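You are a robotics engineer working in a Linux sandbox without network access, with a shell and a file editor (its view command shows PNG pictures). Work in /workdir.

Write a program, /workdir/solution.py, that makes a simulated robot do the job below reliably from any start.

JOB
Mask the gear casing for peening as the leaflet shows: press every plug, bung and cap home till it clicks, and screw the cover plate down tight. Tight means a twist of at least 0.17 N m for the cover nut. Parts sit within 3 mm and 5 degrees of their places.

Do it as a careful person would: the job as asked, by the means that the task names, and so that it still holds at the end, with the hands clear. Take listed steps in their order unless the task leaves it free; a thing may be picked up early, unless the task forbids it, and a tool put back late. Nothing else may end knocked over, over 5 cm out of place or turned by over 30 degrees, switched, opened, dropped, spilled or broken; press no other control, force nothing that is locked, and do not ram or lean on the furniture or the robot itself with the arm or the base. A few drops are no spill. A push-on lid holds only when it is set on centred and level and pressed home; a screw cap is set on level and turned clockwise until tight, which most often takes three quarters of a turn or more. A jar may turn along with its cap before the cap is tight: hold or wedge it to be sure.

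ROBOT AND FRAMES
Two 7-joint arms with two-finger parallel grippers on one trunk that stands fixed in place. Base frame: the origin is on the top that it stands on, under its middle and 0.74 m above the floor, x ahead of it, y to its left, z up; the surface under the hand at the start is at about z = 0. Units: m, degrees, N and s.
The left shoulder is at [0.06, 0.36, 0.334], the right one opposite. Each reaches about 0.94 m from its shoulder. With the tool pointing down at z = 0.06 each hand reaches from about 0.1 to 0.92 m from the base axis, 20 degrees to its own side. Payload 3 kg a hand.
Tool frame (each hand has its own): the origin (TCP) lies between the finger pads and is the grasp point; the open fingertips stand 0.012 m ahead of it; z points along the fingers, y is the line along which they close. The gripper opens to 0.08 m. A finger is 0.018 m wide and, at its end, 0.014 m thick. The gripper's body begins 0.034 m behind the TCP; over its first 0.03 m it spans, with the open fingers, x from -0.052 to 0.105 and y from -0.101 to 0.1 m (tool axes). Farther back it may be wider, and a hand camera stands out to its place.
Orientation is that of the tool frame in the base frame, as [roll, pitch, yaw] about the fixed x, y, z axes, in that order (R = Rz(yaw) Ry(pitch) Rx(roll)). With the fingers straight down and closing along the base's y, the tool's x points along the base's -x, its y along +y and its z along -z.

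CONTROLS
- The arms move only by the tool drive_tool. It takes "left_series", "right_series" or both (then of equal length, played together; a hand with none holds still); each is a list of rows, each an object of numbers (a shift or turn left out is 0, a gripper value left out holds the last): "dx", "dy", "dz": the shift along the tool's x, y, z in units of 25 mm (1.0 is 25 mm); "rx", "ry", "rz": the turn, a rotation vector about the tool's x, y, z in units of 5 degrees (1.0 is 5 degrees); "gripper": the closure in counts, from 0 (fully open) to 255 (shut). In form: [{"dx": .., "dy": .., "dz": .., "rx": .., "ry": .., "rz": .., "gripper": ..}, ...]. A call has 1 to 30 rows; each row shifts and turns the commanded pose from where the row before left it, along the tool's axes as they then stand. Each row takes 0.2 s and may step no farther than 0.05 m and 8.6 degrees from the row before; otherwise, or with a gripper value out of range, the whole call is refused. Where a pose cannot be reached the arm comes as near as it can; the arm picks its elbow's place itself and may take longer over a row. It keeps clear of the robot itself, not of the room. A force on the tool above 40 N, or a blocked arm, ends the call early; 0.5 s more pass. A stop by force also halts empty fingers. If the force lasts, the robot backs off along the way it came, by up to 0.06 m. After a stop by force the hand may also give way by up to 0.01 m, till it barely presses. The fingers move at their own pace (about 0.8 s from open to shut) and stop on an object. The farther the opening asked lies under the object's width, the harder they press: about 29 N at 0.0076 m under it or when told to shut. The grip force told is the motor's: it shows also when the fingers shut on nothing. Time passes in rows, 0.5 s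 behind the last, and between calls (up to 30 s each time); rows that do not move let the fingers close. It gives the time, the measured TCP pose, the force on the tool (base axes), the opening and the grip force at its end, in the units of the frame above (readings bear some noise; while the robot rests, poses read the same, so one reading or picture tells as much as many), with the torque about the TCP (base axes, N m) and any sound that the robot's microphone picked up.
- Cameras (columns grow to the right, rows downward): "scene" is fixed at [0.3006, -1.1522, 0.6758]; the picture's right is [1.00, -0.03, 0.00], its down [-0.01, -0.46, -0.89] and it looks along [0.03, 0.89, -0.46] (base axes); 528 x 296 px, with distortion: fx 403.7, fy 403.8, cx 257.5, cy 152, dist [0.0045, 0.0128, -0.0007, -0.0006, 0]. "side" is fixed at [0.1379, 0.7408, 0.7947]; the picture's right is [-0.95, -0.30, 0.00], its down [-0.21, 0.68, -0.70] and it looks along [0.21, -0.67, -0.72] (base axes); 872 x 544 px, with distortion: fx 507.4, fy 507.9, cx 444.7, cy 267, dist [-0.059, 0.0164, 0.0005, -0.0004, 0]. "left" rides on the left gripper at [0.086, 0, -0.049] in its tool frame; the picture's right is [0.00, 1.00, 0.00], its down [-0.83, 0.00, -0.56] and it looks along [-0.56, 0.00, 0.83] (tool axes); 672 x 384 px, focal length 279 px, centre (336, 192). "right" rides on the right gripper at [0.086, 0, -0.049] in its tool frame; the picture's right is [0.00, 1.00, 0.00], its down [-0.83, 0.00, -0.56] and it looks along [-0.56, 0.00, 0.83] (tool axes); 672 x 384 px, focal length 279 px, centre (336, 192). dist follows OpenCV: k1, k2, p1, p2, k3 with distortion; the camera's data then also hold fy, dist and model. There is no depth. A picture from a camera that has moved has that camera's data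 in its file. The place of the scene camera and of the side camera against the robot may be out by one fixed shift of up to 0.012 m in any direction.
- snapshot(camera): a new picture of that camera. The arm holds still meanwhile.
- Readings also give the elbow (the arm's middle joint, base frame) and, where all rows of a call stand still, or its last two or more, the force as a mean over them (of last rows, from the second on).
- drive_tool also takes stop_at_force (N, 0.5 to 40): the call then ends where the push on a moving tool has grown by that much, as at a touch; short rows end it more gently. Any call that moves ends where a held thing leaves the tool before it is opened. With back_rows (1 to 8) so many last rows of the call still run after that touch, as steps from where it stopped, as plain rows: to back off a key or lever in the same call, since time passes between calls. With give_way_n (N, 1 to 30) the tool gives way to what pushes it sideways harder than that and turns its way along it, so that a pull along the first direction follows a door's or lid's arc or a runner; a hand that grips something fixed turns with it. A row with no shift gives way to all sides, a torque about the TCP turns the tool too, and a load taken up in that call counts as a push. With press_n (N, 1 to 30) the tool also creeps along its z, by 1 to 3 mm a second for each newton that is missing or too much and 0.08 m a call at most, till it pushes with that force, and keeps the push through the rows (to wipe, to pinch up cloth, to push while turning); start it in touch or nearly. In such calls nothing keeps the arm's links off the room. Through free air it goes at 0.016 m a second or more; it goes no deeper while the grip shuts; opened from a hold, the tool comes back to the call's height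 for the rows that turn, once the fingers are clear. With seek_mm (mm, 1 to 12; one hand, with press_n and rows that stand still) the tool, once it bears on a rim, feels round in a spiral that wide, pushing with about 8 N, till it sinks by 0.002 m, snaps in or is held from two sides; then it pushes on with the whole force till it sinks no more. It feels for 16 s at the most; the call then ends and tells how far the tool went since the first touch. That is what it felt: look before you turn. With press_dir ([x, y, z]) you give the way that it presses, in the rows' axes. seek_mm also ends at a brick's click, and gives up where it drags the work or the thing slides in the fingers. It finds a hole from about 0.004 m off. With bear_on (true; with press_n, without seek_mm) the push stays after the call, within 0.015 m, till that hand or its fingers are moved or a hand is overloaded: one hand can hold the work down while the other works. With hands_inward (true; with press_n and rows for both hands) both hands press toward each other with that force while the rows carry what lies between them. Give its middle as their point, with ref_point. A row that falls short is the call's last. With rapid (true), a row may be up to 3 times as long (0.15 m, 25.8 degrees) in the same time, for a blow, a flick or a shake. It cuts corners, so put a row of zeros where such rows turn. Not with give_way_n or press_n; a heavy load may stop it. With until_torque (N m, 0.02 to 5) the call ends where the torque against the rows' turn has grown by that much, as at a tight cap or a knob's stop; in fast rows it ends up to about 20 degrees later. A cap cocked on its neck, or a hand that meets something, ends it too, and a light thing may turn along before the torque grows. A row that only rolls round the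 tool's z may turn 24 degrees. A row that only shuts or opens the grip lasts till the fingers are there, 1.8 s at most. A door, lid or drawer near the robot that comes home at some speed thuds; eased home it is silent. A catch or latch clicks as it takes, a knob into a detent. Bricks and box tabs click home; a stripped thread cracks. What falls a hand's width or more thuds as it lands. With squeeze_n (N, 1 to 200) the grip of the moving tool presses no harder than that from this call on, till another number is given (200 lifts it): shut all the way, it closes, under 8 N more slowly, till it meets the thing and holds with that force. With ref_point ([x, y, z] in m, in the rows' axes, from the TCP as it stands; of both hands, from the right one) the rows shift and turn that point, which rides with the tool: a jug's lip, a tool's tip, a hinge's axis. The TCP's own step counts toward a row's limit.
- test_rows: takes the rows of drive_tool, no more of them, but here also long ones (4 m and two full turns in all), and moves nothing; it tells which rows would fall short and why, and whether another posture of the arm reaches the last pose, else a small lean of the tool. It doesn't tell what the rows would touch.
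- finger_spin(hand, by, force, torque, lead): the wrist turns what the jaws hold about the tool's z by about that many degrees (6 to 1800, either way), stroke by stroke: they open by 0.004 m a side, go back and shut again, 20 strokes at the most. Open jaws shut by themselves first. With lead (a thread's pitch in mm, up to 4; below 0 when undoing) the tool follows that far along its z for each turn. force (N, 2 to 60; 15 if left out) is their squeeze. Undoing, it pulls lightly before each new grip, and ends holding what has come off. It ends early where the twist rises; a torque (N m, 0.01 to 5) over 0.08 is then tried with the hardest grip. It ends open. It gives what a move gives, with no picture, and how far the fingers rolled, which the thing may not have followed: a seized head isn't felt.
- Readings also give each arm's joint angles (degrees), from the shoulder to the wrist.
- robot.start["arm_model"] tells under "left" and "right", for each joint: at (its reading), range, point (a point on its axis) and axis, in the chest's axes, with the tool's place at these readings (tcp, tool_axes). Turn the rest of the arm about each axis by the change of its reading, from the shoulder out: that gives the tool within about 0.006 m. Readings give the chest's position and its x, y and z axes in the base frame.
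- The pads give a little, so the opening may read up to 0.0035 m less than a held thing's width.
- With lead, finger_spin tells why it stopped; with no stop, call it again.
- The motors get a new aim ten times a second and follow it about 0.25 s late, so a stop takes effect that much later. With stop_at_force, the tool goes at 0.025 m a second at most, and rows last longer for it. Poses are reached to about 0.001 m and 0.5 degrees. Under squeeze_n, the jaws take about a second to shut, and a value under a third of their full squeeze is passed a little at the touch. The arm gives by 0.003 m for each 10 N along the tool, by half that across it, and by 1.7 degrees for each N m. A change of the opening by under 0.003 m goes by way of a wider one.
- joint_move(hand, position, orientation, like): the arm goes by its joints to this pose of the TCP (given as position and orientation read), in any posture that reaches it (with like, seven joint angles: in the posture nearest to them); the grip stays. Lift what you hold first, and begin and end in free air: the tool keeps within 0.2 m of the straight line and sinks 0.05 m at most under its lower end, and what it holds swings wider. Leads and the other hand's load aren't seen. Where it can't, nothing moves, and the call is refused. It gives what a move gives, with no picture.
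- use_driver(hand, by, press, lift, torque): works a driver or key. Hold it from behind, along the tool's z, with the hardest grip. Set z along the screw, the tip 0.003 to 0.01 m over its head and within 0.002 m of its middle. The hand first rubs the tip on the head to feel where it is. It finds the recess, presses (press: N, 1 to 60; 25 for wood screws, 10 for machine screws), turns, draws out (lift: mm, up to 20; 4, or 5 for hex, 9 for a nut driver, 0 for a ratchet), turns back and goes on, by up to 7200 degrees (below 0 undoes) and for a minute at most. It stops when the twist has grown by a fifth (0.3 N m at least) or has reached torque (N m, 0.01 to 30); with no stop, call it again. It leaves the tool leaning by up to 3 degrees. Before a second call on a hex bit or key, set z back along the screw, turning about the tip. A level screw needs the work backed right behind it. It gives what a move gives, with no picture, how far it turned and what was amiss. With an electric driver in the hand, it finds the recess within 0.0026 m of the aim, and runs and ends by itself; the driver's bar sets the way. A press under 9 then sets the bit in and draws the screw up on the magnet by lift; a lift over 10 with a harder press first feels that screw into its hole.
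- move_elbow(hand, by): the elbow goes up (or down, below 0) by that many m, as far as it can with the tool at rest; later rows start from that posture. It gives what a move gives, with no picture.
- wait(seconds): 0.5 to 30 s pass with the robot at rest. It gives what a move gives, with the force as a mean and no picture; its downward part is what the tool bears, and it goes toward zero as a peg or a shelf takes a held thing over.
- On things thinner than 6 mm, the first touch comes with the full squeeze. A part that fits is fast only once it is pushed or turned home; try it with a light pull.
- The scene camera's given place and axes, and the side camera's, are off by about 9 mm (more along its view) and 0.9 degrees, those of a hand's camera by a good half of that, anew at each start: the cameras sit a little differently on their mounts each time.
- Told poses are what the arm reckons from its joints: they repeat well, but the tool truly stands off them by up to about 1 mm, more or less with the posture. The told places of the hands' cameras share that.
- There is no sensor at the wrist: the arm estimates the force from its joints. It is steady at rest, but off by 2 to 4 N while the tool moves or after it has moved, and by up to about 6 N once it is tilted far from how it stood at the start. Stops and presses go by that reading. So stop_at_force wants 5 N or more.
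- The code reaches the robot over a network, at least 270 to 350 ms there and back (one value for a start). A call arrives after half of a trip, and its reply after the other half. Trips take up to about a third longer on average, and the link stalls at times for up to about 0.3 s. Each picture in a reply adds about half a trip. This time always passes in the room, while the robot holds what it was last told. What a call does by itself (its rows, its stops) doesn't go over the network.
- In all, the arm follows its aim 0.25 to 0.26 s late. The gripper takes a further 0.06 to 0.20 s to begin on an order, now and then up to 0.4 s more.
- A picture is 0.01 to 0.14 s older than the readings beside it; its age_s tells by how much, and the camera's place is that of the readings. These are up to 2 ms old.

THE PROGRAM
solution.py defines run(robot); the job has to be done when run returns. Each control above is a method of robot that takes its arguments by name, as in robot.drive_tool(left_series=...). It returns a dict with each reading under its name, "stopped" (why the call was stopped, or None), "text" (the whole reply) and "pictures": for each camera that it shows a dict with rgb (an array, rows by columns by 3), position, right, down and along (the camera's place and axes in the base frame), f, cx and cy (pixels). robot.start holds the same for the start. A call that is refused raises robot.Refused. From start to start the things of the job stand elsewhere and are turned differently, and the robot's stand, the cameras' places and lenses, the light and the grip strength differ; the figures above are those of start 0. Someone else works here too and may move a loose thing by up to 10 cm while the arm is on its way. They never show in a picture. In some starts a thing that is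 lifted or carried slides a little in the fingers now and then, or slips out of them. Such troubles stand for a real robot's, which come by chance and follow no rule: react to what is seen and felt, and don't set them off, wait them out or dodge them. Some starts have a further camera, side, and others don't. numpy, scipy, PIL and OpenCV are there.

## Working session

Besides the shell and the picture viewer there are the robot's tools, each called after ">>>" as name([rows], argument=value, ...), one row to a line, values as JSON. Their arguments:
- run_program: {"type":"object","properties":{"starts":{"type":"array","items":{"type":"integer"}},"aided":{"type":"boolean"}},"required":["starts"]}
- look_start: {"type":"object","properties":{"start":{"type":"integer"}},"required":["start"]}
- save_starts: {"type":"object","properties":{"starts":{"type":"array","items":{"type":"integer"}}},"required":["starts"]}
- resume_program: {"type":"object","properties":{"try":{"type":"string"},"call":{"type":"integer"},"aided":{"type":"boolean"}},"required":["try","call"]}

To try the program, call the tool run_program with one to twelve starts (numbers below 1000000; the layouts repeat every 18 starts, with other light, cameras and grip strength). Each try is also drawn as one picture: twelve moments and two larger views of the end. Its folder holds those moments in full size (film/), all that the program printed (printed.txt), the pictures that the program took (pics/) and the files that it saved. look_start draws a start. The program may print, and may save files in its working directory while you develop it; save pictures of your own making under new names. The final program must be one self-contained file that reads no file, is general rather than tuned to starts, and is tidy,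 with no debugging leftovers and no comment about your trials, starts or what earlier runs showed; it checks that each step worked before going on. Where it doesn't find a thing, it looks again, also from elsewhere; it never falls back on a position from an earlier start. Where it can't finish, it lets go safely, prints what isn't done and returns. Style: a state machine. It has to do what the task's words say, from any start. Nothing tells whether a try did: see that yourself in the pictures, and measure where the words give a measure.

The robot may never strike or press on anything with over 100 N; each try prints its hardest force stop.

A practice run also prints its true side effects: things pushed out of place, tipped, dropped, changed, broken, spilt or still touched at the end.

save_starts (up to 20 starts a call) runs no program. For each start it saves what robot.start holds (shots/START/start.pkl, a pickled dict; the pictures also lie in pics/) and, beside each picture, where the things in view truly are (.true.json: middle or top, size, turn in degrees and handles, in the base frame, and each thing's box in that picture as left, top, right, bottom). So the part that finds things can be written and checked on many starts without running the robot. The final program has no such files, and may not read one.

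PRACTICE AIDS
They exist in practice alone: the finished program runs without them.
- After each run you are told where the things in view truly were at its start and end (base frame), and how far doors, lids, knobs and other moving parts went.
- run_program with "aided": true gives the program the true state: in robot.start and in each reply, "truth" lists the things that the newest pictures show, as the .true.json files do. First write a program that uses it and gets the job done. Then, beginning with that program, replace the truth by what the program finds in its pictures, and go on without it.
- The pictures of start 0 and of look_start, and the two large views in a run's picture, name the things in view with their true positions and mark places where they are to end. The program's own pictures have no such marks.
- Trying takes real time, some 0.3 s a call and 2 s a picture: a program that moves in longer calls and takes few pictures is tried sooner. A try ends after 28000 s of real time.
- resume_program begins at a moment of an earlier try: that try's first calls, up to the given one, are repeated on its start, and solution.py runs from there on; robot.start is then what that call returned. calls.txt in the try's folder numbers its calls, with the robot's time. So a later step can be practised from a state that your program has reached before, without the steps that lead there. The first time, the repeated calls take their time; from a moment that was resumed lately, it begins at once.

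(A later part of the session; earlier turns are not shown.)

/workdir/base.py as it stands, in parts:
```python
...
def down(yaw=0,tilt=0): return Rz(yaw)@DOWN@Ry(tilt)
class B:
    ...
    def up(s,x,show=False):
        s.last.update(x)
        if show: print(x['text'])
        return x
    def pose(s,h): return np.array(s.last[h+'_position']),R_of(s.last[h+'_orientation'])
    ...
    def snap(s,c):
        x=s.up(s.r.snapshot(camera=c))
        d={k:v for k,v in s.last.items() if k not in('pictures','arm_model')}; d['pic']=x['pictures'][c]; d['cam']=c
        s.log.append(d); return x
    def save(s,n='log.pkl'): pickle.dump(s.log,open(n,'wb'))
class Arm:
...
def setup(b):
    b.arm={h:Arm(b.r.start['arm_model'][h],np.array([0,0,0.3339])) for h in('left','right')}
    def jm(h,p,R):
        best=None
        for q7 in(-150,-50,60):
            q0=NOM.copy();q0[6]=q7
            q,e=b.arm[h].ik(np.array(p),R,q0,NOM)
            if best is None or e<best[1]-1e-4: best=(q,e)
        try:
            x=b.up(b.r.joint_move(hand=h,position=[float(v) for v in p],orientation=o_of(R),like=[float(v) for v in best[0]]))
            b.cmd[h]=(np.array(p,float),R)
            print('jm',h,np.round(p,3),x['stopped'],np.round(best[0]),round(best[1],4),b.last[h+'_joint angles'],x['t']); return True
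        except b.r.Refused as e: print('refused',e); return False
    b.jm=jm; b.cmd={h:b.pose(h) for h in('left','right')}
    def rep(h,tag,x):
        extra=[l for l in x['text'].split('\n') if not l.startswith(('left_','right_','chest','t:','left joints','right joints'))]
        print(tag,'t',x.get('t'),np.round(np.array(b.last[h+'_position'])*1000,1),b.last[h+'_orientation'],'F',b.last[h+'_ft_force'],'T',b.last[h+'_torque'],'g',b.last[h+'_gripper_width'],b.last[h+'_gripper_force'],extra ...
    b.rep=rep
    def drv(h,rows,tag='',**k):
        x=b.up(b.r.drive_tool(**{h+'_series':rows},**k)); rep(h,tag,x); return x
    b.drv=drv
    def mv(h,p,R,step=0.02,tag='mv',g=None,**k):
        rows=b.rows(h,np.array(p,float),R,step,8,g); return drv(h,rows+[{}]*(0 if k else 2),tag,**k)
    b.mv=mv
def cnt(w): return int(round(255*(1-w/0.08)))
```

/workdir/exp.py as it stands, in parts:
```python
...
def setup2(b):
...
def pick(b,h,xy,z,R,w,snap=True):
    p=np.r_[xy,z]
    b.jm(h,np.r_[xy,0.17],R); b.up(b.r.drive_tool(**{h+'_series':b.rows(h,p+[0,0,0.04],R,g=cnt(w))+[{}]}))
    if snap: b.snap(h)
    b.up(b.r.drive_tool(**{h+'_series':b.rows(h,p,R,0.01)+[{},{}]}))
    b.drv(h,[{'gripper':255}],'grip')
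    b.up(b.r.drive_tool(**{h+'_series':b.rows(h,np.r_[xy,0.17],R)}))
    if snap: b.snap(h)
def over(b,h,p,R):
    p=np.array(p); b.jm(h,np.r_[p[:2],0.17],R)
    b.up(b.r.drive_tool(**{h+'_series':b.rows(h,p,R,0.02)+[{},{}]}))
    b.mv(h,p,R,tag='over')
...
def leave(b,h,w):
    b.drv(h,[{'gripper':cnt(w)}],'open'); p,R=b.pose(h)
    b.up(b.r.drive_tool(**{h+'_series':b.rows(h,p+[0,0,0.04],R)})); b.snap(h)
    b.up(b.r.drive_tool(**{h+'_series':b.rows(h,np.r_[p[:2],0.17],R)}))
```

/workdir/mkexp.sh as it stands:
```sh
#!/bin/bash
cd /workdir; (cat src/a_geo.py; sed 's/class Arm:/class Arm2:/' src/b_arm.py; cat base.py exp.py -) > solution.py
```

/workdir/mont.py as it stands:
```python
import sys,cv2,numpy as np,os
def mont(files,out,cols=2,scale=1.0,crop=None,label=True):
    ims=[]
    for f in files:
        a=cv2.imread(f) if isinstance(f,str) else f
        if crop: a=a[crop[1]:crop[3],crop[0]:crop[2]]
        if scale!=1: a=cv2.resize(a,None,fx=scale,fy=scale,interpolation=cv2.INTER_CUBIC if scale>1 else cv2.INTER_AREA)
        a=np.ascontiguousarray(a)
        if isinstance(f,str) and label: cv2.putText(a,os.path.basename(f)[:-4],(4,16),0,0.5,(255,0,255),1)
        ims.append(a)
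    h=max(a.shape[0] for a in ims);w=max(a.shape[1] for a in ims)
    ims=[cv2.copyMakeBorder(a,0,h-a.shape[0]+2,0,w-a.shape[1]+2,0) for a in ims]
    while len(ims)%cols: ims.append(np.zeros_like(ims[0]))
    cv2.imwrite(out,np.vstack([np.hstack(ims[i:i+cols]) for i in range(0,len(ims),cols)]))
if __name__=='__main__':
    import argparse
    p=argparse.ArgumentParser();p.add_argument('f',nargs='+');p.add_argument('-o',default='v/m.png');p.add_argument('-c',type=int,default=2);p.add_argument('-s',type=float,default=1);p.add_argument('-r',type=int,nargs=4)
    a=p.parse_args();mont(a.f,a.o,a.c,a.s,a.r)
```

```bash
cd /workdir; grep -v "^jm" runs/006_start0/printed.txt | sed -E 's/\[[-0-9.]+, [-0-9.]+, ([-0-9.]+)\] F/\1 F/; s/T \[[-0-9.]+, [-0-9.]+, /Tz /; s/ \[\]$//; s/ t [0-9.]+//; s/stopped in row ([0-9]+) \(.*hand\): the/STOP\1/' | cut -c1-200
```

```text
grip [ 292.  -214.7   16.6] -90.2 F [0.1, 0.1, 0.1] Tz 0.04] g 0.0454 29.2
over [340.3 -24.1 102.1] 179.8 F [0.4, 0.7, 0.5] Tz 0.01] g 0.0454 29.3
plate down [340.1 -24.4  74.3] -179.8 F [0.1, 1.0, 0.3] Tz 0.02] g 0.0454 28.8 ["STOP21 force on the tool changed by as much as was asked; the commanded pose now lies on the row's line, as far along a
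open [340.1 -24.5  74.2] -179.8 F [0.6, 0.5, 0.1] Tz 0.02] g 0.0605 0.0
grip [ 458.6 -247.7   21.5] -89.7 F [2.5, 0.3, 10.0] Tz 0.09] g 0.024 29.0
over [307.1 -24.5 102. ] 179.9 F [-0.3, 0.3, 0.2] Tz 0.06] g 0.0238 28.8
  step [307.  -24.6 101.1] 179.9 F [1.3, 0.6, 0.1] Tz 0.1] g 0.0238 29.0
  step [307.  -24.8 100.2] 179.9 F [0.5, 1.3, -0.3] Tz 0.08] g 0.0238 28.7
  step [307.1 -24.6  99.8] 179.9 F [0.3, 1.9, 2.6] Tz 0.04] g 0.0238 29.1
  step [307.1 -24.6  99.8] 179.9 F [0.2, 1.1, 4.3] Tz 0.05] g 0.0238 29.0
  step [307.2 -24.6  99.8] 179.9 F [-0.4, 0.2, 7.6] Tz 0.04] g 0.0238 29.1
turn [307.2 -24.6  99.7] 119.5 F [0.4, 0.5, 3.1] Tz -0.03] g 0.0238 29.1
turn [320.3 -50.5  85.6] 90.3 F [-1.3, 1.1, 1.9] Tz 0.04] g 0.0238 29.0 ['stops so far: 1, the hardest at 41 N', 'STOP4 force on the tool passed its limit at 41 N (the readings are from after the stop
open [320.5 -50.   86.4] 90.3 F [-2.6, 0.4, 2.8] Tz -0.04] g 0.0396 0.1 ['stops so far: 1, the hardest at 41 N']
grip [ 502.6 -188.    27.3] 180.0 F [1.3, 1.2, 0.2] Tz -0.05] g 0.018 28.4 ['stops so far: 1, the hardest at 41 N']
over [340.   55.1  92.1] 180.0 F [0.9, 1.0, 0.7] Tz 0.01] g 0.0178 29.0 ['stops so far: 1, the hardest at 41 N']
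  step [340.   55.1  91.3] 180.0 F [1.5, 1.3, 0.8] Tz 0.01] g 0.0178 28.5 ['stops so far: 1, the hardest at 41 N']
  step [340.3  55.2  90.2] 180.0 F [1.8, 2.7, 1.0] Tz 0.04] g 0.0178 28.9 ['stops so far: 1, the hardest at 41 N']
  step [340.4  55.3  89.5] 180.0 F [1.6, 2.2, 1.1] Tz -0.03] g 0.0178 28.6 ['stops so far: 1, the hardest at 41 N']
  step [340.5  55.2  89.1] 180.0 F [0.9, 3.7, 1.4] Tz -0.03] g 0.0178 29.0 ['stops so far: 1, the hardest at 41 N']
  step [340.7  55.4  87.9] -180.0 F [0.9, 3.5, 3.4] Tz -0.03] g 0.0178 28.2 ['stops so far: 1, the hardest at 41 N']
  step [340.8  55.4  87.2] -180.0 F [1.9, 2.9, 3.1] Tz -0.02] g 0.0178 29.5 ['stops so far: 1, the hardest at 41 N']
  step [340.8  55.4  85.7] -180.0 F [-0.3, 3.4, 2.8] Tz 0.01] g 0.0178 29.2 ['stops so far: 1, the hardest at 41 N']
  step [340.7  55.4  85.3] -180.0 F [2.0, 2.9, 4.3] Tz 0.03] g 0.0178 28.9 ['stops so far: 1, the hardest at 41 N']
  step [340.4  55.8  84.6] -180.0 F [-0.4, 4.4, 3.3] Tz 0.04] g 0.0178 28.4 ['heard: snap', 'stops so far: 1, the hardest at 41 N']
  step [340.4  55.9  84.6] 180.0 F [0.3, 1.9, 7.3] Tz 0.06] g 0.0178 28.9 ['stops so far: 1, the hardest at 41 N']
  step [340.4  55.9  84.6] 180.0 F [-0.5, 0.8, 9.7] Tz 0.04] g 0.0178 29.0 ['stops so far: 1, the hardest at 41 N']
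  step [340.4  55.9  84.6] 180.0 F [-0.9, 0.0, 12.7] Tz 0.04] g 0.0178 28.8 ['stops so far: 1, the hardest at 41 N']
  step [340.4  55.9  84.6] 180.0 F [-1.4, -0.5, 15.1] Tz 0.03] g 0.0178 28.8 ['stops so far: 1, the hardest at 41 N']
  step [340.4  55.9  84.6] 180.0 F [-2.6, -1.4, 17.7] Tz 0.01] g 0.0178 29.6 ['stops so far: 1, the hardest at 41 N']
  step [340.4  55.9  84.6] 180.0 F [-3.0, -2.5, 20.2] Tz 0.01] g 0.0178 29.5 ['stops so far: 1, the hardest at 41 N']
  step [340.5  55.9  84.6] 180.0 F [-3.5, -3.6, 22.6] Tz 0.0] g 0.0178 29.4 ['stops so far: 1, the hardest at 41 N']
  step [340.5  55.9  84.5] 180.0 F [-4.5, -4.3, 25.4] Tz 0.02] g 0.0178 28.8 ['stops so far: 1, the hardest at 41 N']
  step [340.5  55.9  84.5] 180.0 F [-5.4, -5.5, 27.6] Tz 0.01] g 0.0178 28.9 ['stops so far: 1, the hardest at 41 N']
  step [340.5  55.9  84.3] -180.0 F [-6.0, -5.9, 29.4] Tz 0.01] g 0.0178 29.2 ['stops so far: 1, the hardest at 41 N']
  step [340.5  55.9  84.3] -180.0 F [-5.3, -5.7, 29.1] Tz -0.02] g 0.0178 29.1 ['stops so far: 1, the hardest at 41 N']
  step [340.6  55.9  84.1] -180.0 F [-6.1, -6.7, 31.2] Tz -0.02] g 0.0178 29.1 ['stops so far: 1, the hardest at 41 N']
  step [340.6  55.7  83.7] -180.0 F [-7.7, -7.7, 33.3] Tz 0.02] g 0.018 28.8 ['stops so far: 1, the hardest at 41 N']
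open [340.4  55.5  83.4] -180.0 F [0.1, -0.2, -0.5] Tz -0.02] g 0.0398 0.0 ['stops so far: 1, the hardest at 41 N']
grip [ 337.  -413.7   20.5] -90.0 F [-0.5, 0.6, 1.9] Tz -0.12] g 0.0137 28.8 ['stops so far: 1, the hardest at 41 N']
over [410.1  29.2  98. ] -179.8 F [0.6, 1.2, 0.3] Tz -0.1] g 0.0137 29.2 ['stops so far: 1, the hardest at 41 N']
  step [410.1  29.1  96.8] -179.8 F [1.0, 0.2, 1.1] Tz -0.06] g 0.0137 29.5 ['stops so far: 1, the hardest at 41 N']
  step [410.   29.1  95.7] -179.8 F [0.8, 0.5, 1.2] Tz -0.03] g 0.0137 29.5 ['stops so far: 1, the hardest at 41 N']
  step [410.1  29.1  94.9] -179.8 F [0.2, 0.6, -0.2] Tz 0.05] g 0.0137 29.0 ['stops so far: 1, the hardest at 41 N']
  step [410.1  29.1  93.7] -179.8 F [-0.1, 0.0, 0.8] Tz 0.02] g 0.0137 29.1 ['stops so far: 1, the hardest at 41 N']
  step [410.1  29.2  92.8] -179.8 F [0.3, 0.6, 0.7] Tz 0.0] g 0.0137 28.9 ['stops so far: 1, the hardest at 41 N']
  step [410.2  29.3  92.6] -179.8 F [0.6, 0.5, 2.4] Tz 0.04] g 0.0137 29.3 ['stops so far: 1, the hardest at 41 N']
  step [410.4  29.7  92. ] -179.8 F [0.5, 1.7, 3.8] Tz 0.01] g 0.0137 29.6 ['stops so far: 1, the hardest at 41 N']
  step [410.6  30.1  91.5] -179.8 F [-0.1, 2.6, 4.1] Tz 0.05] g 0.0137 29.0 ['stops so far: 1, the hardest at 41 N']
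  step [410.3  30.6  91. ] -179.8 F [1.4, 2.0, 5.3] Tz 0.12] g 0.0137 29.2 ['stops so far: 1, the hardest at 41 N']
  step [410.6  30.8  88.8] -179.7 F [1.0, 4.5, 1.7] Tz 0.13] g 0.0139 29.3 ['stops so far: 1, the hardest at 41 N']
  step [410.4  31.1  87.9] -179.8 F [1.9, 5.4, 1.3] Tz 0.12] g 0.0139 28.8 ['stops so far: 1, the hardest at 41 N']
  step [410.4  30.7  86.6] -179.7 F [1.3, 5.7, 0.4] Tz 0.09] g 0.0139 28.4 ['stops so far: 1, the hardest at 41 N']
  step [410.4  30.8  85.6] -179.7 F [1.3, 5.7, 0.6] Tz 0.11] g 0.0139 28.8 ['stops so far: 1, the hardest at 41 N']
  step [410.5  30.8  84.6] -179.7 F [1.3, 4.9, 2.5] Tz 0.15] g 0.0139 28.8 ['stops so far: 1, the hardest at 41 N']
  step [410.6  30.9  83.5] -179.7 F [1.2, 5.8, 1.6] Tz 0.1] g 0.0139 28.5 ['stops so far: 1, the hardest at 41 N']
  step [410.7  30.8  82.2] -179.7 F [0.8, 5.9, 1.3] Tz 0.09] g 0.0139 28.9 ['stops so far: 1, the hardest at 41 N']
  step [410.6  30.8  81.8] -179.7 F [1.4, 6.3, 1.9] Tz 0.13] g 0.0139 28.8 ['stops so far: 1, the hardest at 41 N']
  step [410.6  31.   80.5] -179.7 F [0.4, 6.1, 1.2] Tz 0.1] g 0.0139 29.0 ['stops so far: 1, the hardest at 41 N']
  step [410.5  30.8  79.8] -179.7 F [0.6, 6.1, 1.4] Tz 0.13] g 0.0139 28.2 ['stops so far: 1, the hardest at 41 N']
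  step [410.6  31.1  78.6] -179.7 F [0.9, 5.6, 2.1] Tz 0.09] g 0.0139 29.1 ['stops so far: 1, the hardest at 41 N']
  step [410.4  31.   77.8] -179.7 F [0.0, 5.1, 0.1] Tz 0.09] g 0.0139 29.3 ['stops so far: 1, the hardest at 41 N']
  step [410.5  31.   77.4] -179.7 F [0.0, 5.6, 3.2] Tz 0.13] g 0.0139 28.8 ['stops so far: 1, the hardest at 41 N']
  step [410.3  31.   77.4] -179.7 F [1.1, 5.0, 3.2] Tz 0.09] g 0.0139 28.6 ['stops so far: 1, the hardest at 41 N']
  step [410.5  31.   77.3] -179.7 F [-1.4, 4.2, 5.2] Tz 0.05] g 0.0139 28.7 ['stops so far: 1, the hardest at 41 N']
  step [410.5  31.1  77.3] -179.7 F [-0.4, 3.0, 7.1] Tz 0.05] g 0.0139 29.1 ['stops so far: 1, the hardest at 41 N']
  step [410.4  31.7  76.1] -179.7 F [-1.0, 3.8, 9.0] Tz 0.02] g 0.0139 28.9 ['heard: snap', 'stops so far: 1, the hardest at 41 N']
  step [410.5  31.7  76.1] -179.7 F [0.8, 5.1, 9.1] Tz 0.03] g 0.0139 28.9 ['stops so far: 1, the hardest at 41 N']
  step [410.6  31.8  76. ] -179.7 F [0.0, 5.0, 11.9] Tz -0.03] g 0.0137 29.2 ['stops so far: 1, the hardest at 41 N']
  step [410.6  31.8  76. ] -179.7 F [0.0, 3.4, 14.5] Tz -0.02] g 0.0137 29.2 ['stops so far: 1, the hardest at 41 N']
  step [410.7  31.8  76.1] -179.7 F [-1.2, 2.5, 17.8] Tz 0.0] g 0.0137 28.9 ['stops so far: 1, the hardest at 41 N']
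  step [410.8  31.8  76.1] -179.7 F [-2.3, 1.4, 19.7] Tz 0.04] g 0.0137 28.6 ['stops so far: 1, the hardest at 41 N']
  step [411.3  31.7  76.3] -179.7 F [-3.1, 0.3, 22.3] Tz 0.02] g 0.0137 29.4 ['stops so far: 1, the hardest at 41 N']
open [411.2  31.6  76.1] -179.7 F [1.1, 0.7, 0.4] Tz 0.03] g 0.0298 0.0 ['stops so far: 1, the hardest at 41 N']
grip [441.4 446.2  26.5] -179.6 F [0.6, -0.1, 3.0] Tz 0.05] g 0.0118 29.1 ['stops so far: 1, the hardest at 41 N']
over [411.7 196.5  92.3] 179.6 F [1.7, 1.0, 2.5] Tz 0.07] g 0.0118 29.1 ['stops so far: 1, the hardest at 41 N']
  step [411.7 196.5  91.2] 179.6 F [1.1, 1.0, 2.4] Tz 0.08] g 0.0118 28.9 ['stops so far: 1, the hardest at 41 N']
  step [411.8 196.5  90.3] 179.6 F [1.6, 1.0, 2.1] Tz 0.14] g 0.0118 28.9 ['stops so far: 1, the hardest at 41 N']
  step [411.7 196.5  89.2] 179.6 F [1.4, 0.9, 1.9] Tz 0.17] g 0.0118 28.5 ['stops so far: 1, the hardest at 41 N']
  step [412.  196.3  88.2] 179.6 F [2.3, -3.8, 0.7] Tz 0.15] g 0.0118 29.3 ['stops so far: 1, the hardest at 41 N']
  step [412.2 195.8  87.6] 179.6 F [2.0, -1.3, 3.0] Tz 0.11] g 0.0118 28.6 ['stops so far: 1, the hardest at 41 N']
  step [412.2 195.9  87.3] 179.6 F [0.9, -3.2, 4.1] Tz 0.11] g 0.0115 29.1 ['stops so far: 1, the hardest at 41 N']
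  step [412.  195.9  86.3] 179.6 F [1.0, -3.9, 4.9] Tz 0.08] g 0.0118 29.0 ['stops so far: 1, the hardest at 41 N']
  step [411.9 195.7  85.2] 179.6 F [0.7, -4.1, 5.5] Tz 0.04] g 0.0118 29.2 ['stops so far: 1, the hardest at 41 N']
  step [412.2 195.8  84.6] 179.6 F [0.2, -3.5, 6.0] Tz 0.08] g 0.0118 29.2 ['stops so far: 1, the hardest at 41 N']
  step [412.1 195.9  84. ] 179.6 F [-0.1, -3.9, 7.0] Tz 0.09] g 0.0118 29.2 ['stops so far: 1, the hardest at 41 N']
  step [412.2 195.7  83.1] 179.6 F [-0.3, -3.5, 8.2] Tz 0.12] g 0.0118 28.6 ['stops so far: 1, the hardest at 41 N']
  step [412.2 195.7  82.6] 179.6 F [-1.0, -3.2, 9.7] Tz 0.12] g 0.0118 28.9 ['stops so far: 1, the hardest at 41 N']
  step [412.1 195.8  80.7] 179.6 F [-1.1, -2.5, 9.1] Tz 0.12] g 0.0118 29.4 ['stops so far: 1, the hardest at 41 N']
  step [412.  195.9  79.7] 179.6 F [-1.5, -2.7, 8.5] Tz 0.13] g 0.0118 28.6 ['heard: snap', 'stops so far: 1, the hardest at 41 N']
  step [412.1 195.6  78.9] 179.6 F [-1.5, -2.0, 8.3] Tz 0.1] g 0.0118 29.1 ['stops so far: 1, the hardest at 41 N']
  step [412.1 195.6  78.4] 179.6 F [-1.5, -1.4, 9.2] Tz 0.12] g 0.0118 29.1 ['stops so far: 1, the hardest at 41 N']
  step [412.1 195.6  78.4] 179.6 F [-2.1, -1.4, 10.7] Tz 0.1] g 0.0115 29.0 ['stops so far: 1, the hardest at 41 N']
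  step [412.1 195.6  78.4] 179.6 F [-3.1, -1.0, 13.3] Tz 0.1] g 0.0115 29.3 ['stops so far: 1, the hardest at 41 N']
  step [412.2 195.6  78.4] 179.6 F [-4.3, -0.6, 16.4] Tz 0.09] g 0.0115 29.0 ['stops so far: 1, the hardest at 41 N']
  step [412.2 195.6  78.4] 179.6 F [-4.9, -0.4, 19.3] Tz 0.11] g 0.0115 29.2 ['stops so far: 1, the hardest at 41 N']
  step [412.2 195.5  78.4] 179.6 F [-5.7, 0.1, 21.9] Tz 0.08] g 0.0115 29.5 ['stops so far: 1, the hardest at 41 N']
  step [412.1 195.7  78.3] 179.6 F [-7.0, 0.4, 24.5] Tz 0.08] g 0.0115 28.9 ['stops so far: 1, the hardest at 41 N']
  step [412.1 195.7  78.3] 179.6 F [-7.9, 0.9, 27.4] Tz 0.08] g 0.0115 29.1 ['stops so far: 1, the hardest at 41 N']
  step [412.2 195.6  78.3] 179.6 F [-9.0, 1.4, 30.0] Tz 0.07] g 0.0118 29.2 ['stops so far: 1, the hardest at 41 N']
open [412.1 195.7  78.4] 179.6 F [0.9, 1.3, 2.1] Tz 0.04] g 0.0298 0.1 ['stops so far: 1, the hardest at 41 N']
```

```bash
cd /workdir; python3 - <<'E'
s=open('base.py').read()
a=s.index("    def rep(h,tag,x):");z=s.index("    b.rep=rep")
s=s[:a]+'''    def rep(h,tag,x):
        extra=[l[:260].replace('stopped in row','STOP').replace('the force on the tool','F').replace("the commanded pose now lies on the row's line, as far along as the tool got",'') for l in x['text'].split('\\n') if not l.startswith(('left_','right_','chest','t:','left joints','right joints','stops so far'))]
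        print(tag,*np.round(np.array(b.last[h+'_position'])*1000,1),'y',b.last[h+'_orientation'][2],'q7',b.last[h+'_joint angles'][6],'F',*b.last[h+'_ft_force'],'Tz',b.last[h+'_torque'][2],'g',round(b.last[h+'_gripper_width']*1000,1),*extra)
'''+s[z:]
open('base.py','w').write(s)
E
./mkexp.sh <<'E'
def run(robot):
    b=B(robot); setup2(b); h='right'
    b.jm('left',[0.35,0.5,0.3],down(0))
    pick(b,h,[0.292,-0.215],0.0175,down(90),0.062,False)
    t=C+[0,-0.0925,0]; over(b,h,t+[0,0,0.04],down(0))
    b.mv(h,t+[0,0,0.01],down(0),step=0.0015,tag='plate down',stop_at_force=6)
    leave(b,h,0.06)
    pick(b,h,[0.457,-0.2475],0.018,down(0),0.04)
    t=C+[-0.033,-0.0925,0]; over(b,h,t+[0,0,0.04],down(200))
    b.drv(h,[{}]*10,'seek',press_n=6,seek_mm=3); b.snap(h)
    for i in range(5):
        x=b.drv(h,[{'rz':3}]*3+[{}],'turn',press_n=5,until_torque=0.3)
        if x['stopped']: break
    b.snap(h)
    for i in range(4):
        x=b.up(robot.finger_spin(hand=h,by=720,force=25,torque=0.3,lead=1.0)); b.rep(h,'spin',x); print(x['t']); b.snap(h)
        if x['stopped']: break
    leave(b,h,0.04)
    b.save()
E
```

```text
(no output)
```

>>> run_program(starts=[0])

```text
start 0: the program ran to its end; ended at 304 s after 44 calls; force stops 0; side effects: none; picture: runs/007_start0/film.png
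truly, at the start (base frame, m): cover plate middle [0.292, -0.215, 0.009], turned 0.0 degrees; small plug middle [0.268, 0.404, 0.017], turned -66.0 degrees; small plug middle [0.515, 0.31, 0.017], turned -19.0 degrees; small plug middle [0.24, 0.361, 0.017], turned -151.0 degrees; small plug middle [0.441, 0.446, 0.017], turned -55.0 degrees; small plug middle [0.232, 0.203, 0.027], turned -162.0 degrees; small plug middle [0.201, 0.272, 0.017], turned -108.0 degrees; wide plug middle [0.388, 0.484, 0.017], turned 171.0 degrees; wide plug middle [0.394, 0.455, 0.013], turned 74.0 degrees; large bung middle [0.191, 0.071, 0.017], turned -43.0 degrees; small bung middle [0.502, -0.188, 0.017], turned -125.0 degrees; stud cap middle [0.179, -0.321, 0.011], turned -56.0 degrees; stud cap middle [0.337, -0.414, 0.011], turned -68.0 degrees; stud cap middle [0.477, -0.073, 0.011], turned 33.0 degrees; stud cap middle [0.247, -0.417, 0.011], turned -49.0 degrees; cover nut middle [0.161, -0.149, 0.008], turned -14.0 degrees
truly, at the end (base frame, m): cover plate middle [0.34, -0.024, 0.067], turned -90.0 degrees; small plug middle [0.268, 0.404, 0.017], turned -66.0 degrees; small plug middle [0.515, 0.31, 0.017], turned -19.0 degrees; small plug middle [0.24, 0.361, 0.017], turned -151.0 degrees; small plug middle [0.441, 0.446, 0.017], turned -55.0 degrees; small plug middle [0.232, 0.203, 0.027], turned -162.0 degrees; small plug middle [0.201, 0.272, 0.017], turned -108.0 degrees; wide plug middle [0.388, 0.484, 0.017], turned 171.0 degrees; wide plug middle [0.394, 0.455, 0.013], turned 74.0 degrees; large bung middle [0.191, 0.071, 0.017], turned -43.0 degrees; small bung middle [0.502, -0.188, 0.017], turned -125.0 degrees; stud cap middle [0.179, -0.321, 0.011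], turned -56.0 degrees; stud cap middle [0.337, -0.414, 0.011], turned -68.0 degrees; stud cap middle [0.477, -0.073, 0.011], turned 33.0 degrees; stud cap middle [0.247, -0.417, 0.011], turned -49.0 degrees; cover nut middle [0.161, -0.149, 0.008], turned -14.0 degrees
jm left [0.35 0.5  0.3 ] None [-25. -40.  -1. 160.  -1.  60. -25.] [-24.8, -40.0, -1.1, 160.3, -0.7, 59.5, -25.3] 1.8
jm right [ 0.292 -0.215  0.17 ] None [ -21.  -66.   71.  172.   68.   69. -103.] [-20.2, -63.3, 69.9, 172.2, 66.8, 66.2, -102.2] 5.6
grip 291.0 -215.7 18.0 y -89.7 q7 -120.5 F 0.3 0.3 0.8 Tz 0.0 g 45.4
jm right [ 0.34  -0.024  0.17 ] None [ 30.  -2.  21. 149.   2.  33.  49.] [26.9, -2.5, 23.4, 149.1, 2.3, 33.2, 48.0] 17.5
over 340.7 -25.2 102.3 y 179.7 q7 57.0 F 0.8 0.7 0.3 Tz -0.03 g 45.4
plate down 340.6 -24.5 95.1 y -179.8 q7 57.7 F -0.1 -0.8 0.5 Tz -0.06 g 45.4 STOP 8 (right hand): F changed by as much as was asked; 
open 340.6 -24.5 95.0 y -179.8 q7 57.7 F 0.2 0.2 0.2 Tz -0.06 g 60.5
jm right [ 0.457 -0.248  0.17 ] None [ 10.  -6.   6. 154.   1.  32.  15.] [10.4, -5.9, 5.7, 153.4, 1.1, 32.6, 15.1] 29.7
grip 457.3 -247.5 17.9 y -180.0 q7 20.6 F -0.2 0.9 0.5 Tz 0.01 g 24.0
jm right [ 0.307 -0.024  0.17 ] None [  49.   -5.    5.  153.    1.   33. -147.] [47.7, -5.4, 6.1, 152.7, 1.3, 32.8, -147.2] 43.0
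over 307.0 -24.7 102.2 y 20.3 q7 -144.5 F 0.1 1.0 0.3 Tz 0.02 g 24.0
seek 303.9 -24.9 92.2 y 18.9 q7 -142.3 F 0.8 1.5 0.8 Tz 0.0 g 23.8 the right tool went since the first touch: [-0.0032, -0.0005, -0.0039] STOP 10 (right hand): it sank and bears again, or is held from two sides; the commanded pose is now the measured one
turn 304.0 -23.1 91.8 y -25.9 q7 -98.5 F -1.1 5.6 3.9 Tz -0.05 g 23.8
turn 305.2 -22.0 91.9 y -71.2 q7 -55.4 F 2.3 8.5 1.6 Tz 0.07 g 23.8
turn 306.8 -22.3 91.7 y -116.1 q7 -12.6 F 8.7 7.0 2.5 Tz 0.03 g 23.8
turn 307.8 -23.5 91.2 y -161.5 q7 31.6 F 9.5 3.1 5.4 Tz 0.06 g 23.8
turn 307.4 -25.0 91.4 y 153.8 q7 74.4 F 9.1 -2.5 5.0 Tz 0.13 g 23.8
spin 305.5 -24.2 89.8 y 153.5 q7 74.3 F -1.1 0.5 -0.1 Tz 0.09 g 37.9 fingers rolled: 720.0 strokes: 5
115.0
spin 305.2 -23.6 88.8 y 153.0 q7 75.5 F 0.9 1.2 0.3 Tz -0.12 g 37.9 fingers rolled: 720.0 strokes: 5
168.7
spin 305.8 -24.3 89.4 y -49.6 q7 -78.5 F 0.7 0.3 0.9 Tz -0.01 g 37.2 fingers rolled: 720.0 strokes: 7
238.6
spin 306.1 -24.5 89.9 y -42.2 q7 -76.9 F 0.1 0.2 0.5 Tz 0.02 g 37.9 fingers rolled: 545.0 strokes: 7
298.9
open 306.1 -24.5 89.9 y -42.2 q7 -76.9 F -0.4 0.1 0.1 Tz 0.05 g 39.8
```

```bash
cd /workdir; cd runs/007_start0/pics; f=($(ls 0*_right.png | tail -n +2)); echo ${f[@]}; python3 /workdir/mont.py ${f[@]} -r 170 150 500 384 -c 4 -s 1.2 -o /workdir/v/m.png
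```

```text
017_right.png 022_right.png 027_right.png 034_right.png 041_right.png 044_right.png 047_right.png 050_right.png 053_right.png 056_right.png
```

View /workdir/v/m.png

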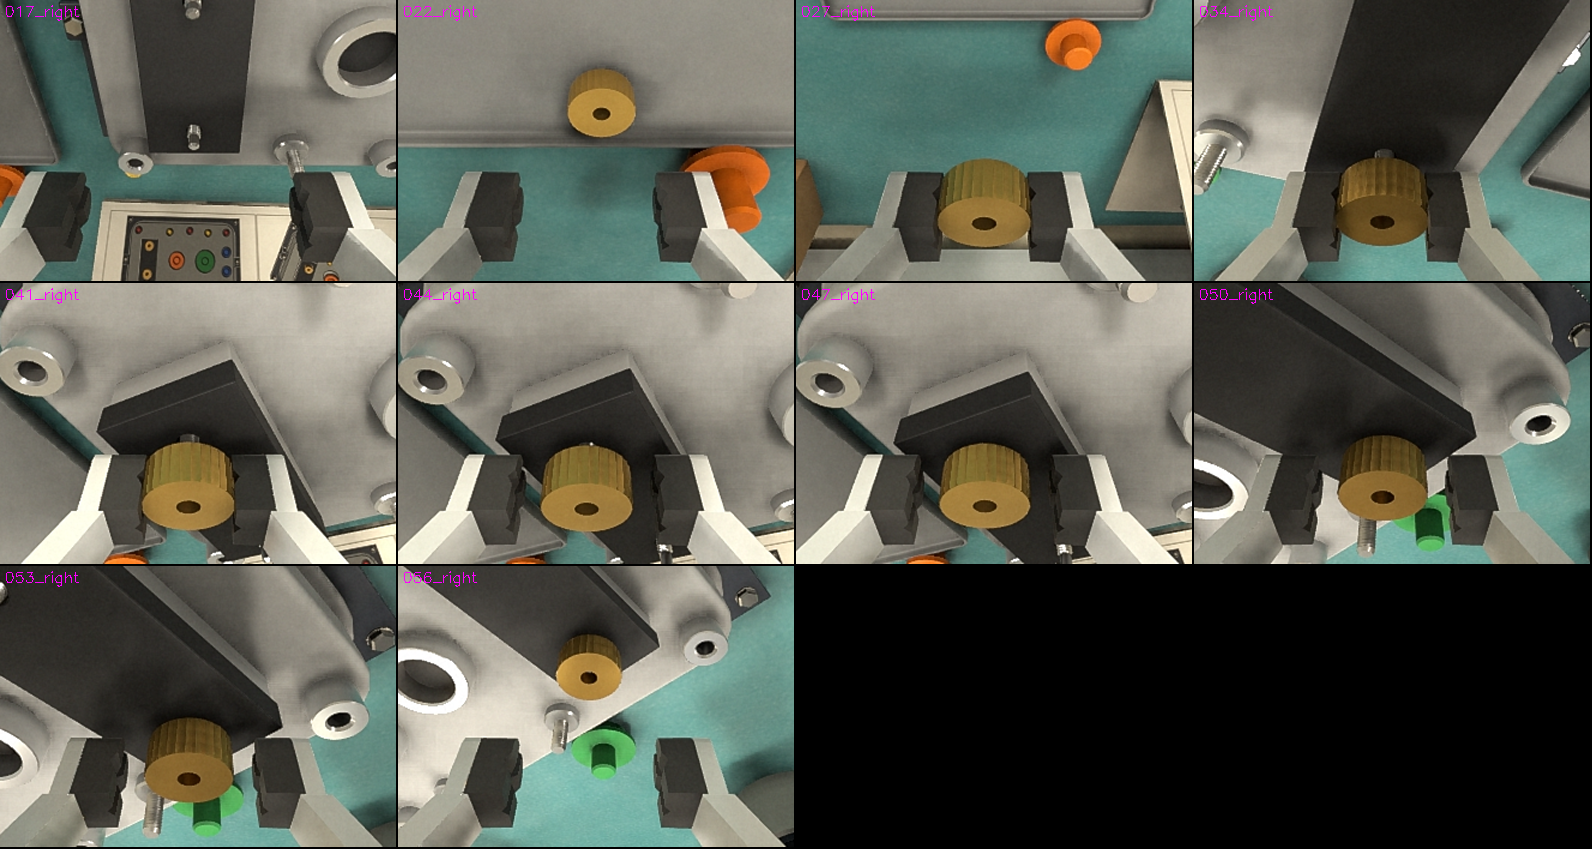

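```bash
cd /workdir; ./mkexp.sh <<'E'
def run(robot):
    b=B(robot); setup2(b); h='right'
    b.jm('left',[0.35,0.5,0.3],down(0))
    pick(b,h,[0.292,-0.215],0.0175,down(90),0.062,False)
    t=C+[0,-0.0925,0]; over(b,h,t+[0,0,0.04],down(0))
    b.drv(h,[{}]*10,'seek',press_n=6,seek_mm=3)
    b.drv(h,[{}]*10,'press',press_n=6)
    leave(b,h,0.06)
    b.jm(h,[0.35,-0.5,0.3],down(0))
    h='left'
    b.jm(h,[0.3,0.1,0.25],down(-90))
    pick(b,h,[0.161,-0.148],0.0145,down(-90),0.04)
    t=C+[0.035,-0.0915,0]; R=down(-190); over(b,h,t+[0,0,0.04],R)
    b.drv(h,[{}]*10,'seek',press_n=6,seek_mm=3)
    def tr():
        x=b.snap(h); print('   ',[(t['centre'],t['yaw'],t['tilt']) for t in x['truth'] if t['name']=='cover nut'])
    tr()
    b.drv(h,[{'gripper':cnt(0.032)}],'open'); 
    p,R=b.pose(h); b.mv(h,np.r_[t[:2],p[2]],R); tr()
    q7=b.last[h+'_joint angles'][6]
    b.drv(h,[{'rz':(q7-105)/5/13}]*13,'back')
    for i in range(12):
        b.drv(h,[{'gripper':255}],'shut',squeeze_n=20)
        x=b.drv(h,[{'rz':4.5,'dz':22.5/360/25}]*13,'turn',until_torque=0.15)
        b.rep(h,'wait',b.up(robot.wait(seconds=0.5)))
        tr()
        if x['stopped']: break
        b.up(robot.drive_tool(left_series=[{'gripper':cnt(0.032)}]+[{'rz':-4.5}]*13))
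    for i in range(10):
        x=b.drv(h,[{'rz':1},{},{}],'5deg')
    tr()
    b.save()
E
```

```text
(no output)
```

>>> run_program(starts=[0], aided=true)

```text
start 0: the program ran to its end; ended at 178 s after 88 calls; force stops 2, the hardest at 40 N; side effects: cover nut is still touched; picture: runs/008_start0/film.png
truly, at the start (base frame, m): cover plate middle [0.292, -0.215, 0.009], turned 0.0 degrees; small plug middle [0.268, 0.404, 0.017], turned -66.0 degrees; small plug middle [0.515, 0.31, 0.017], turned -19.0 degrees; small plug middle [0.24, 0.361, 0.017], turned -151.0 degrees; small plug middle [0.441, 0.446, 0.017], turned -55.0 degrees; small plug middle [0.232, 0.203, 0.027], turned -162.0 degrees; small plug middle [0.201, 0.272, 0.017], turned -108.0 degrees; wide plug middle [0.388, 0.484, 0.017], turned 171.0 degrees; wide plug middle [0.394, 0.455, 0.013], turned 74.0 degrees; large bung middle [0.191, 0.071, 0.017], turned -43.0 degrees; small bung middle [0.502, -0.188, 0.017], turned -125.0 degrees; stud cap middle [0.179, -0.321, 0.011], turned -56.0 degrees; stud cap middle [0.337, -0.414, 0.011], turned -68.0 degrees; stud cap middle [0.477, -0.073, 0.011], turned 33.0 degrees; stud cap middle [0.247, -0.417, 0.011], turned -49.0 degrees; cover nut middle [0.161, -0.149, 0.008], turned -14.0 degrees
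truly, at the end (base frame, m): cover plate middle [0.341, -0.024, 0.067], turned -91.0 degrees; small plug middle [0.268, 0.404, 0.017], turned -66.0 degrees; small plug middle [0.515, 0.31, 0.017], turned -19.0 degrees; small plug middle [0.24, 0.361, 0.017], turned -151.0 degrees; small plug middle [0.441, 0.446, 0.017], turned -55.0 degrees; small plug middle [0.232, 0.203, 0.027], turned -162.0 degrees; small plug middle [0.201, 0.272, 0.017], turned -108.0 degrees; wide plug middle [0.388, 0.484, 0.017], turned 171.0 degrees; wide plug middle [0.394, 0.455, 0.013], turned 74.0 degrees; large bung middle [0.191, 0.071, 0.017], turned -43.0 degrees; small bung middle [0.502, -0.188, 0.017], turned -125.0 degrees; stud cap middle [0.179, -0.321, 0.011], turned -56.0 degrees; stud cap middle [0.337, -0.414, 0.011], turned -68.0 degrees; stud cap middle [0.477, -0.073, 0.011], turned 33.0 degrees; stud cap middle [0.247, -0.417, 0.011], turned -49.0 degrees; cover nut middle [0.374, -0.024, 0.079], turned -150.0 degrees
[0.374, -0.024, 0.083], 76.0, 0)]
shut 375.0 -23.0 88.2 y -127.9 q7 83.5 F 0.2 -0.5 1.7 Tz 0.09 g 24.5
turn 373.6 -24.0 87.5 y -61.1 q7 -180.6 F -4.9 2.5 4.1 Tz -0.06 g 24.0
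wait 373.6 -24.0 87.5 y -61.0 q7 -180.5 F -4.7 2.9 4.0 Tz -0.04 g 24.0
    [([0.374, -0.024, 0.082], 136.0, 0)]
shut 374.8 -23.4 86.6 y -127.7 q7 83.9 F 2.5 -0.5 0.8 Tz 0.08 g 24.2
turn 373.6 -24.2 86.0 y -60.9 q7 -180.0 F 0.2 1.3 3.4 Tz 0.07 g 24.0
wait 373.7 -24.2 86.0 y -60.8 q7 -180.0 F -0.1 1.3 3.2 Tz 0.06 g 24.0
    [([0.374, -0.024, 0.081], -163.0, 0)]
shut 375.1 -23.0 85.4 y -127.8 q7 83.1 F -1.5 0.8 0.9 Tz 0.09 g 24.5
turn 373.0 -23.1 84.7 y -61.0 q7 -180.1 F -3.8 1.5 2.2 Tz -0.05 g 24.5
wait 373.1 -23.1 84.7 y -60.9 q7 -180.1 F -3.5 2.4 2.6 Tz -0.05 g 24.5
    [([0.374, -0.024, 0.081], -97.0, 0)]
shut 374.8 -24.9 84.9 y 164.6 q7 23.5 F 1.3 -3.4 -0.4 Tz 0.13 g 24.2
turn 374.7 -23.7 85.4 y -128.1 q7 -208.7 F 2.4 2.2 5.7 Tz 0.2 g 24.0
wait 374.7 -23.7 85.4 y -128.2 q7 -208.9 F 3.3 -0.1 4.5 Tz 0.17 g 24.0
    [([0.374, -0.024, 0.08], -23.0, 0)]
shut 374.3 -23.8 84.7 y -90.2 q7 -171.0 F -2.4 0.4 1.7 Tz 0.02 g 24.5
turn 374.8 -23.5 84.8 y -128.7 q7 -208.9 F 1.1 3.4 1.9 Tz -0.03 g 24.2 left hand out of reach, approached as far as the arm can: row 2 (row 2: joint 7 at its end (1 is at the shoulder); short by 0.0 m and 7.0 degrees)
wait 374.8 -23.5 84.8 y -128.5 q7 -208.7 F 2.2 3.9 1.6 Tz 0.0 g 24.2
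    [([0.374, -0.024, 0.08], -59.0, 0)]
shut 374.7 -24.3 84.7 y 164.1 q7 83.3 F 2.4 -3.6 1.3 Tz 0.08 g 24.0
turn 374.3 -24.1 84.7 y 87.4 q7 7.0 F 0.4 -1.1 0.3 Tz 0.12 g 24.0 STOP 5 (left hand): the torque grew by the amount asked; the commanded pose is now the measured one
wait 374.3 -24.1 84.7 y 87.4 q7 7.0 F 0.8 -2.3 -0.1 Tz 0.04 g 24.0
    [([0.374, -0.024, 0.079], -138.0, 0)]
5deg 374.3 -24.1 84.7 y 82.7 q7 2.2 F 1.0 -0.9 0.1 Tz 0.15 g 24.0
5deg 374.3 -24.1 84.7 y 77.7 q7 -2.7 F 0.3 -0.3 0.6 Tz 0.17 g 24.0
5deg 374.3 -24.1 84.7 y 72.7 q7 -7.8 F 0.6 0.7 -0.8 Tz 0.14 g 24.0
5deg 374.1 -24.7 84.6 y 67.6 q7 -12.8 F 2.5 -2.2 0.5 Tz 0.19 g 24.5
5deg 374.2 -24.6 84.6 y 62.3 q7 -18.1 F 0.0 -1.0 1.3 Tz -0.01 g 24.5
5deg 374.2 -24.6 84.6 y 57.7 q7 -22.7 F 0.1 -0.5 2.1 Tz 0.05 g 24.5
5deg 374.1 -24.6 84.6 y 52.3 q7 -28.0 F 0.9 -1.1 0.7 Tz -0.03 g 24.2
5deg 374.1 -24.5 84.6 y 47.2 q7 -33.1 F 0.8 -1.0 1.6 Tz -0.08 g 24.0
5deg 374.0 -24.6 84.6 y 42.6 q7 -37.7 F -0.5 -0.4 1.4 Tz -0.06 g 24.0
5deg 374.1 -24.5 84.6 y 37.8 q7 -42.6 F -1.9 0.3 2.5 Tz 0.01 g 24.2
    [([0.374, -0.024, 0.079], -150.0, 0)]
```

```bash
cd /workdir; head -c 2600 runs/008_start0/printed.txt
```

```text
jm left [0.35 0.5  0.3 ] None [-25. -40.  -1. 160.  -1.  60. -25.] [-24.9, -40.0, -1.0, 160.2, -0.6, 59.6, -25.2] 2.0
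jm right [ 0.292 -0.215  0.17 ] None [ -21.  -66.   71.  172.   68.   69. -103.] [-20.0, -63.5, 69.6, 172.3, 66.6, 66.3, -102.0] 5.8
grip 291.9 -215.2 17.1 y -89.9 q7 -120.2 F -0.3 1.1 0.6 Tz -0.01 g 45.4
jm right [ 0.34  -0.024  0.17 ] None [ 30.  -2.  21. 149.   2.  33.  49.] [27.1, -2.5, 23.3, 149.1, 1.7, 33.2, 48.8] 17.5
over 340.2 -24.2 101.4 y -179.9 q7 56.6 F 0.3 0.8 0.5 Tz 0.0 g 45.4
seek 338.7 -23.2 74.7 y -179.8 q7 60.4 F 0.7 0.7 0.5 Tz -0.05 g 45.4 the right tool went since the first touch: [-0.0013, 0.0009, 0.0] STOP 10 (right hand): it sank and bears again, or is held from two sides; the commanded pose is now the measured one
press 338.9 -23.1 74.7 y -179.8 q7 60.6 F -0.2 0.8 5.1 Tz 0.02 g 45.4
open 338.8 -23.2 74.7 y -179.7 q7 60.4 F 1.2 1.0 -0.2 Tz 0.0 g 60.5
jm right [ 0.35 -0.5   0.3 ] None [-25. -40.  -1. 160.  -1.  60. -25.] [-24.5, -40.1, -1.3, 160.3, -0.7, 59.5, -25.2] 37.8
jm left [0.3  0.1  0.25] None [ 47. -28.   1. 160.   0.  48. -43.] [46.1, -27.9, 1.3, 159.7, 0.9, 48.3, -43.7] 40.8
jm left [ 0.161 -0.148  0.17 ] None [ 77.   9.   1. 134.  -0.  37. -11.] [78.5, 9.3, 0.2, 133.4, 0.0, 37.4, -11.4] 43.0
grip 160.5 -148.2 14.1 y 90.2 q7 -11.2 F 0.8 -0.3 0.9 Tz 0.14 g 23.8
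jm left [ 0.375 -0.023  0.17 ] None [  48.    6.    3.  138.   -1.   36. -139.] [50.7, 6.3, -0.1, 137.7, -0.1, 36.3, -139.0] 54.8
over 375.0 -23.8 102.2 y -10.1 q7 -137.8 F 0.7 -0.5 1.5 Tz 0.1 g 23.8
seek 375.3 -24.8 92.3 y -10.2 q7 -137.3 F 0.6 -0.5 3.1 Tz -0.01 g 23.8 the left tool went since the first touch: [0.0, 0.0, 0.0] STOP 10 (left hand): it sank and bears again, or is held from two sides; the commanded pose is now the measured one
    [([0.374, -0.024, 0.085], -115.0, 0)]
open 375.3 -24.8 92.2 y -10.2 q7 -137.3 F 1.4 -0.2 2.6 Tz -0.01 g 31.7
mv 375.3 -23.9 92.1 y -10.2 q7 -137.3 F 1.0 -0.1 3.1 Tz 0.02 g 31.7
    [([0.374, -0.024, 0.085], -115.0, 0)]
back 374.9 -23.5 91.6 y -127.7 q7 82.6 F 3.0 -1.4 0.4 Tz 0.11 g 31.7
shut 375.0 -23.5 92.6 y -127.7 q7 82.8 F 3.2 -1.1 1.1 Tz 0.16 g 24.0
turn 373.3 -23.2 91.4 y -61.1 q7 -183.1 F -5.0 -0.4 2.0 Tz 0.21 g 24.0
wait 373.3 -23.2 91.4 y -61.1 q7 -183.2 F -4.1 -1.3 1.8 Tz 0.21 g 24.0
    [([0.374, -0.024, 0.085], -46.0, 0)]
shut 375.1 -23.1 90.5 y -128.0 q7 82.6 F 1.1 0.5 0.1 Tz 0.16 g 24.2
turn 373.5 -23.9 89.7 y -61.1 q7 -182.5 F -3.3 1.1 3.4 Tz 0.23 g 24.0
wait 373.5 -23.9 89.7 y -61.0 q7 -182.6 F -3.1 1.7 3.7 Tz 0.23 g 24.0
    [([0.374, -0.024, 0.084], 15.0, 0)]
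shut 374.9 -23.2 89.7 y -127.7 q
```

```bash
cd /workdir; grep -n -i -E "force|stop" runs/008_start0/calls.txt | head -3; ./mkexp.sh <<'E'
def run(robot):
    b=B(robot); h='left'
    import types
    b.r.start.setdefault('arm_model',None)
    def st(tag):
        T=[]
        for i in range(3): T.append(b.up(robot.wait(seconds=1))['left_torque'][2])
        x=b.snap(h); print(tag,T,'y',b.last['left_orientation'][2],round(b.last['left_gripper_width']*1000,1),b.last['left_gripper_force'],[(t['yaw']) for t in x['truth'] if t['name']=='cover nut'])
    def d(rows,**k):
        x=b.up(robot.drive_tool(left_series=rows,**k))
        e=[l[:90] for l in x['text'].split('\n') if l.startswith(('heard','stopped'))]
        if e: print(e)
    d([{'gripper':cnt(0.032)}]); d([{'dz':-2/25},{}]); st('open')
    for k,ut in enumerate((0.2,0.3,0.4,0.6,1.0)):
        d([{'gripper':255}],squeeze_n=200); st('shut')
        d([{'rz':0.4}]*20,until_torque=ut); st('turned %s'%ut)
        d([{'gripper':cnt(0.032)}]); st('open')
        d([{'rz':-2}]*2)
    x=b.up(robot.finger_spin(hand=h,by=90,force=60,torque=1.0,lead=1.0)); print([l for l in x['text'].split('\n') if not l.startswith(('left_','right_','chest'))]); st('spin')
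E
```

```text
(no output)
```

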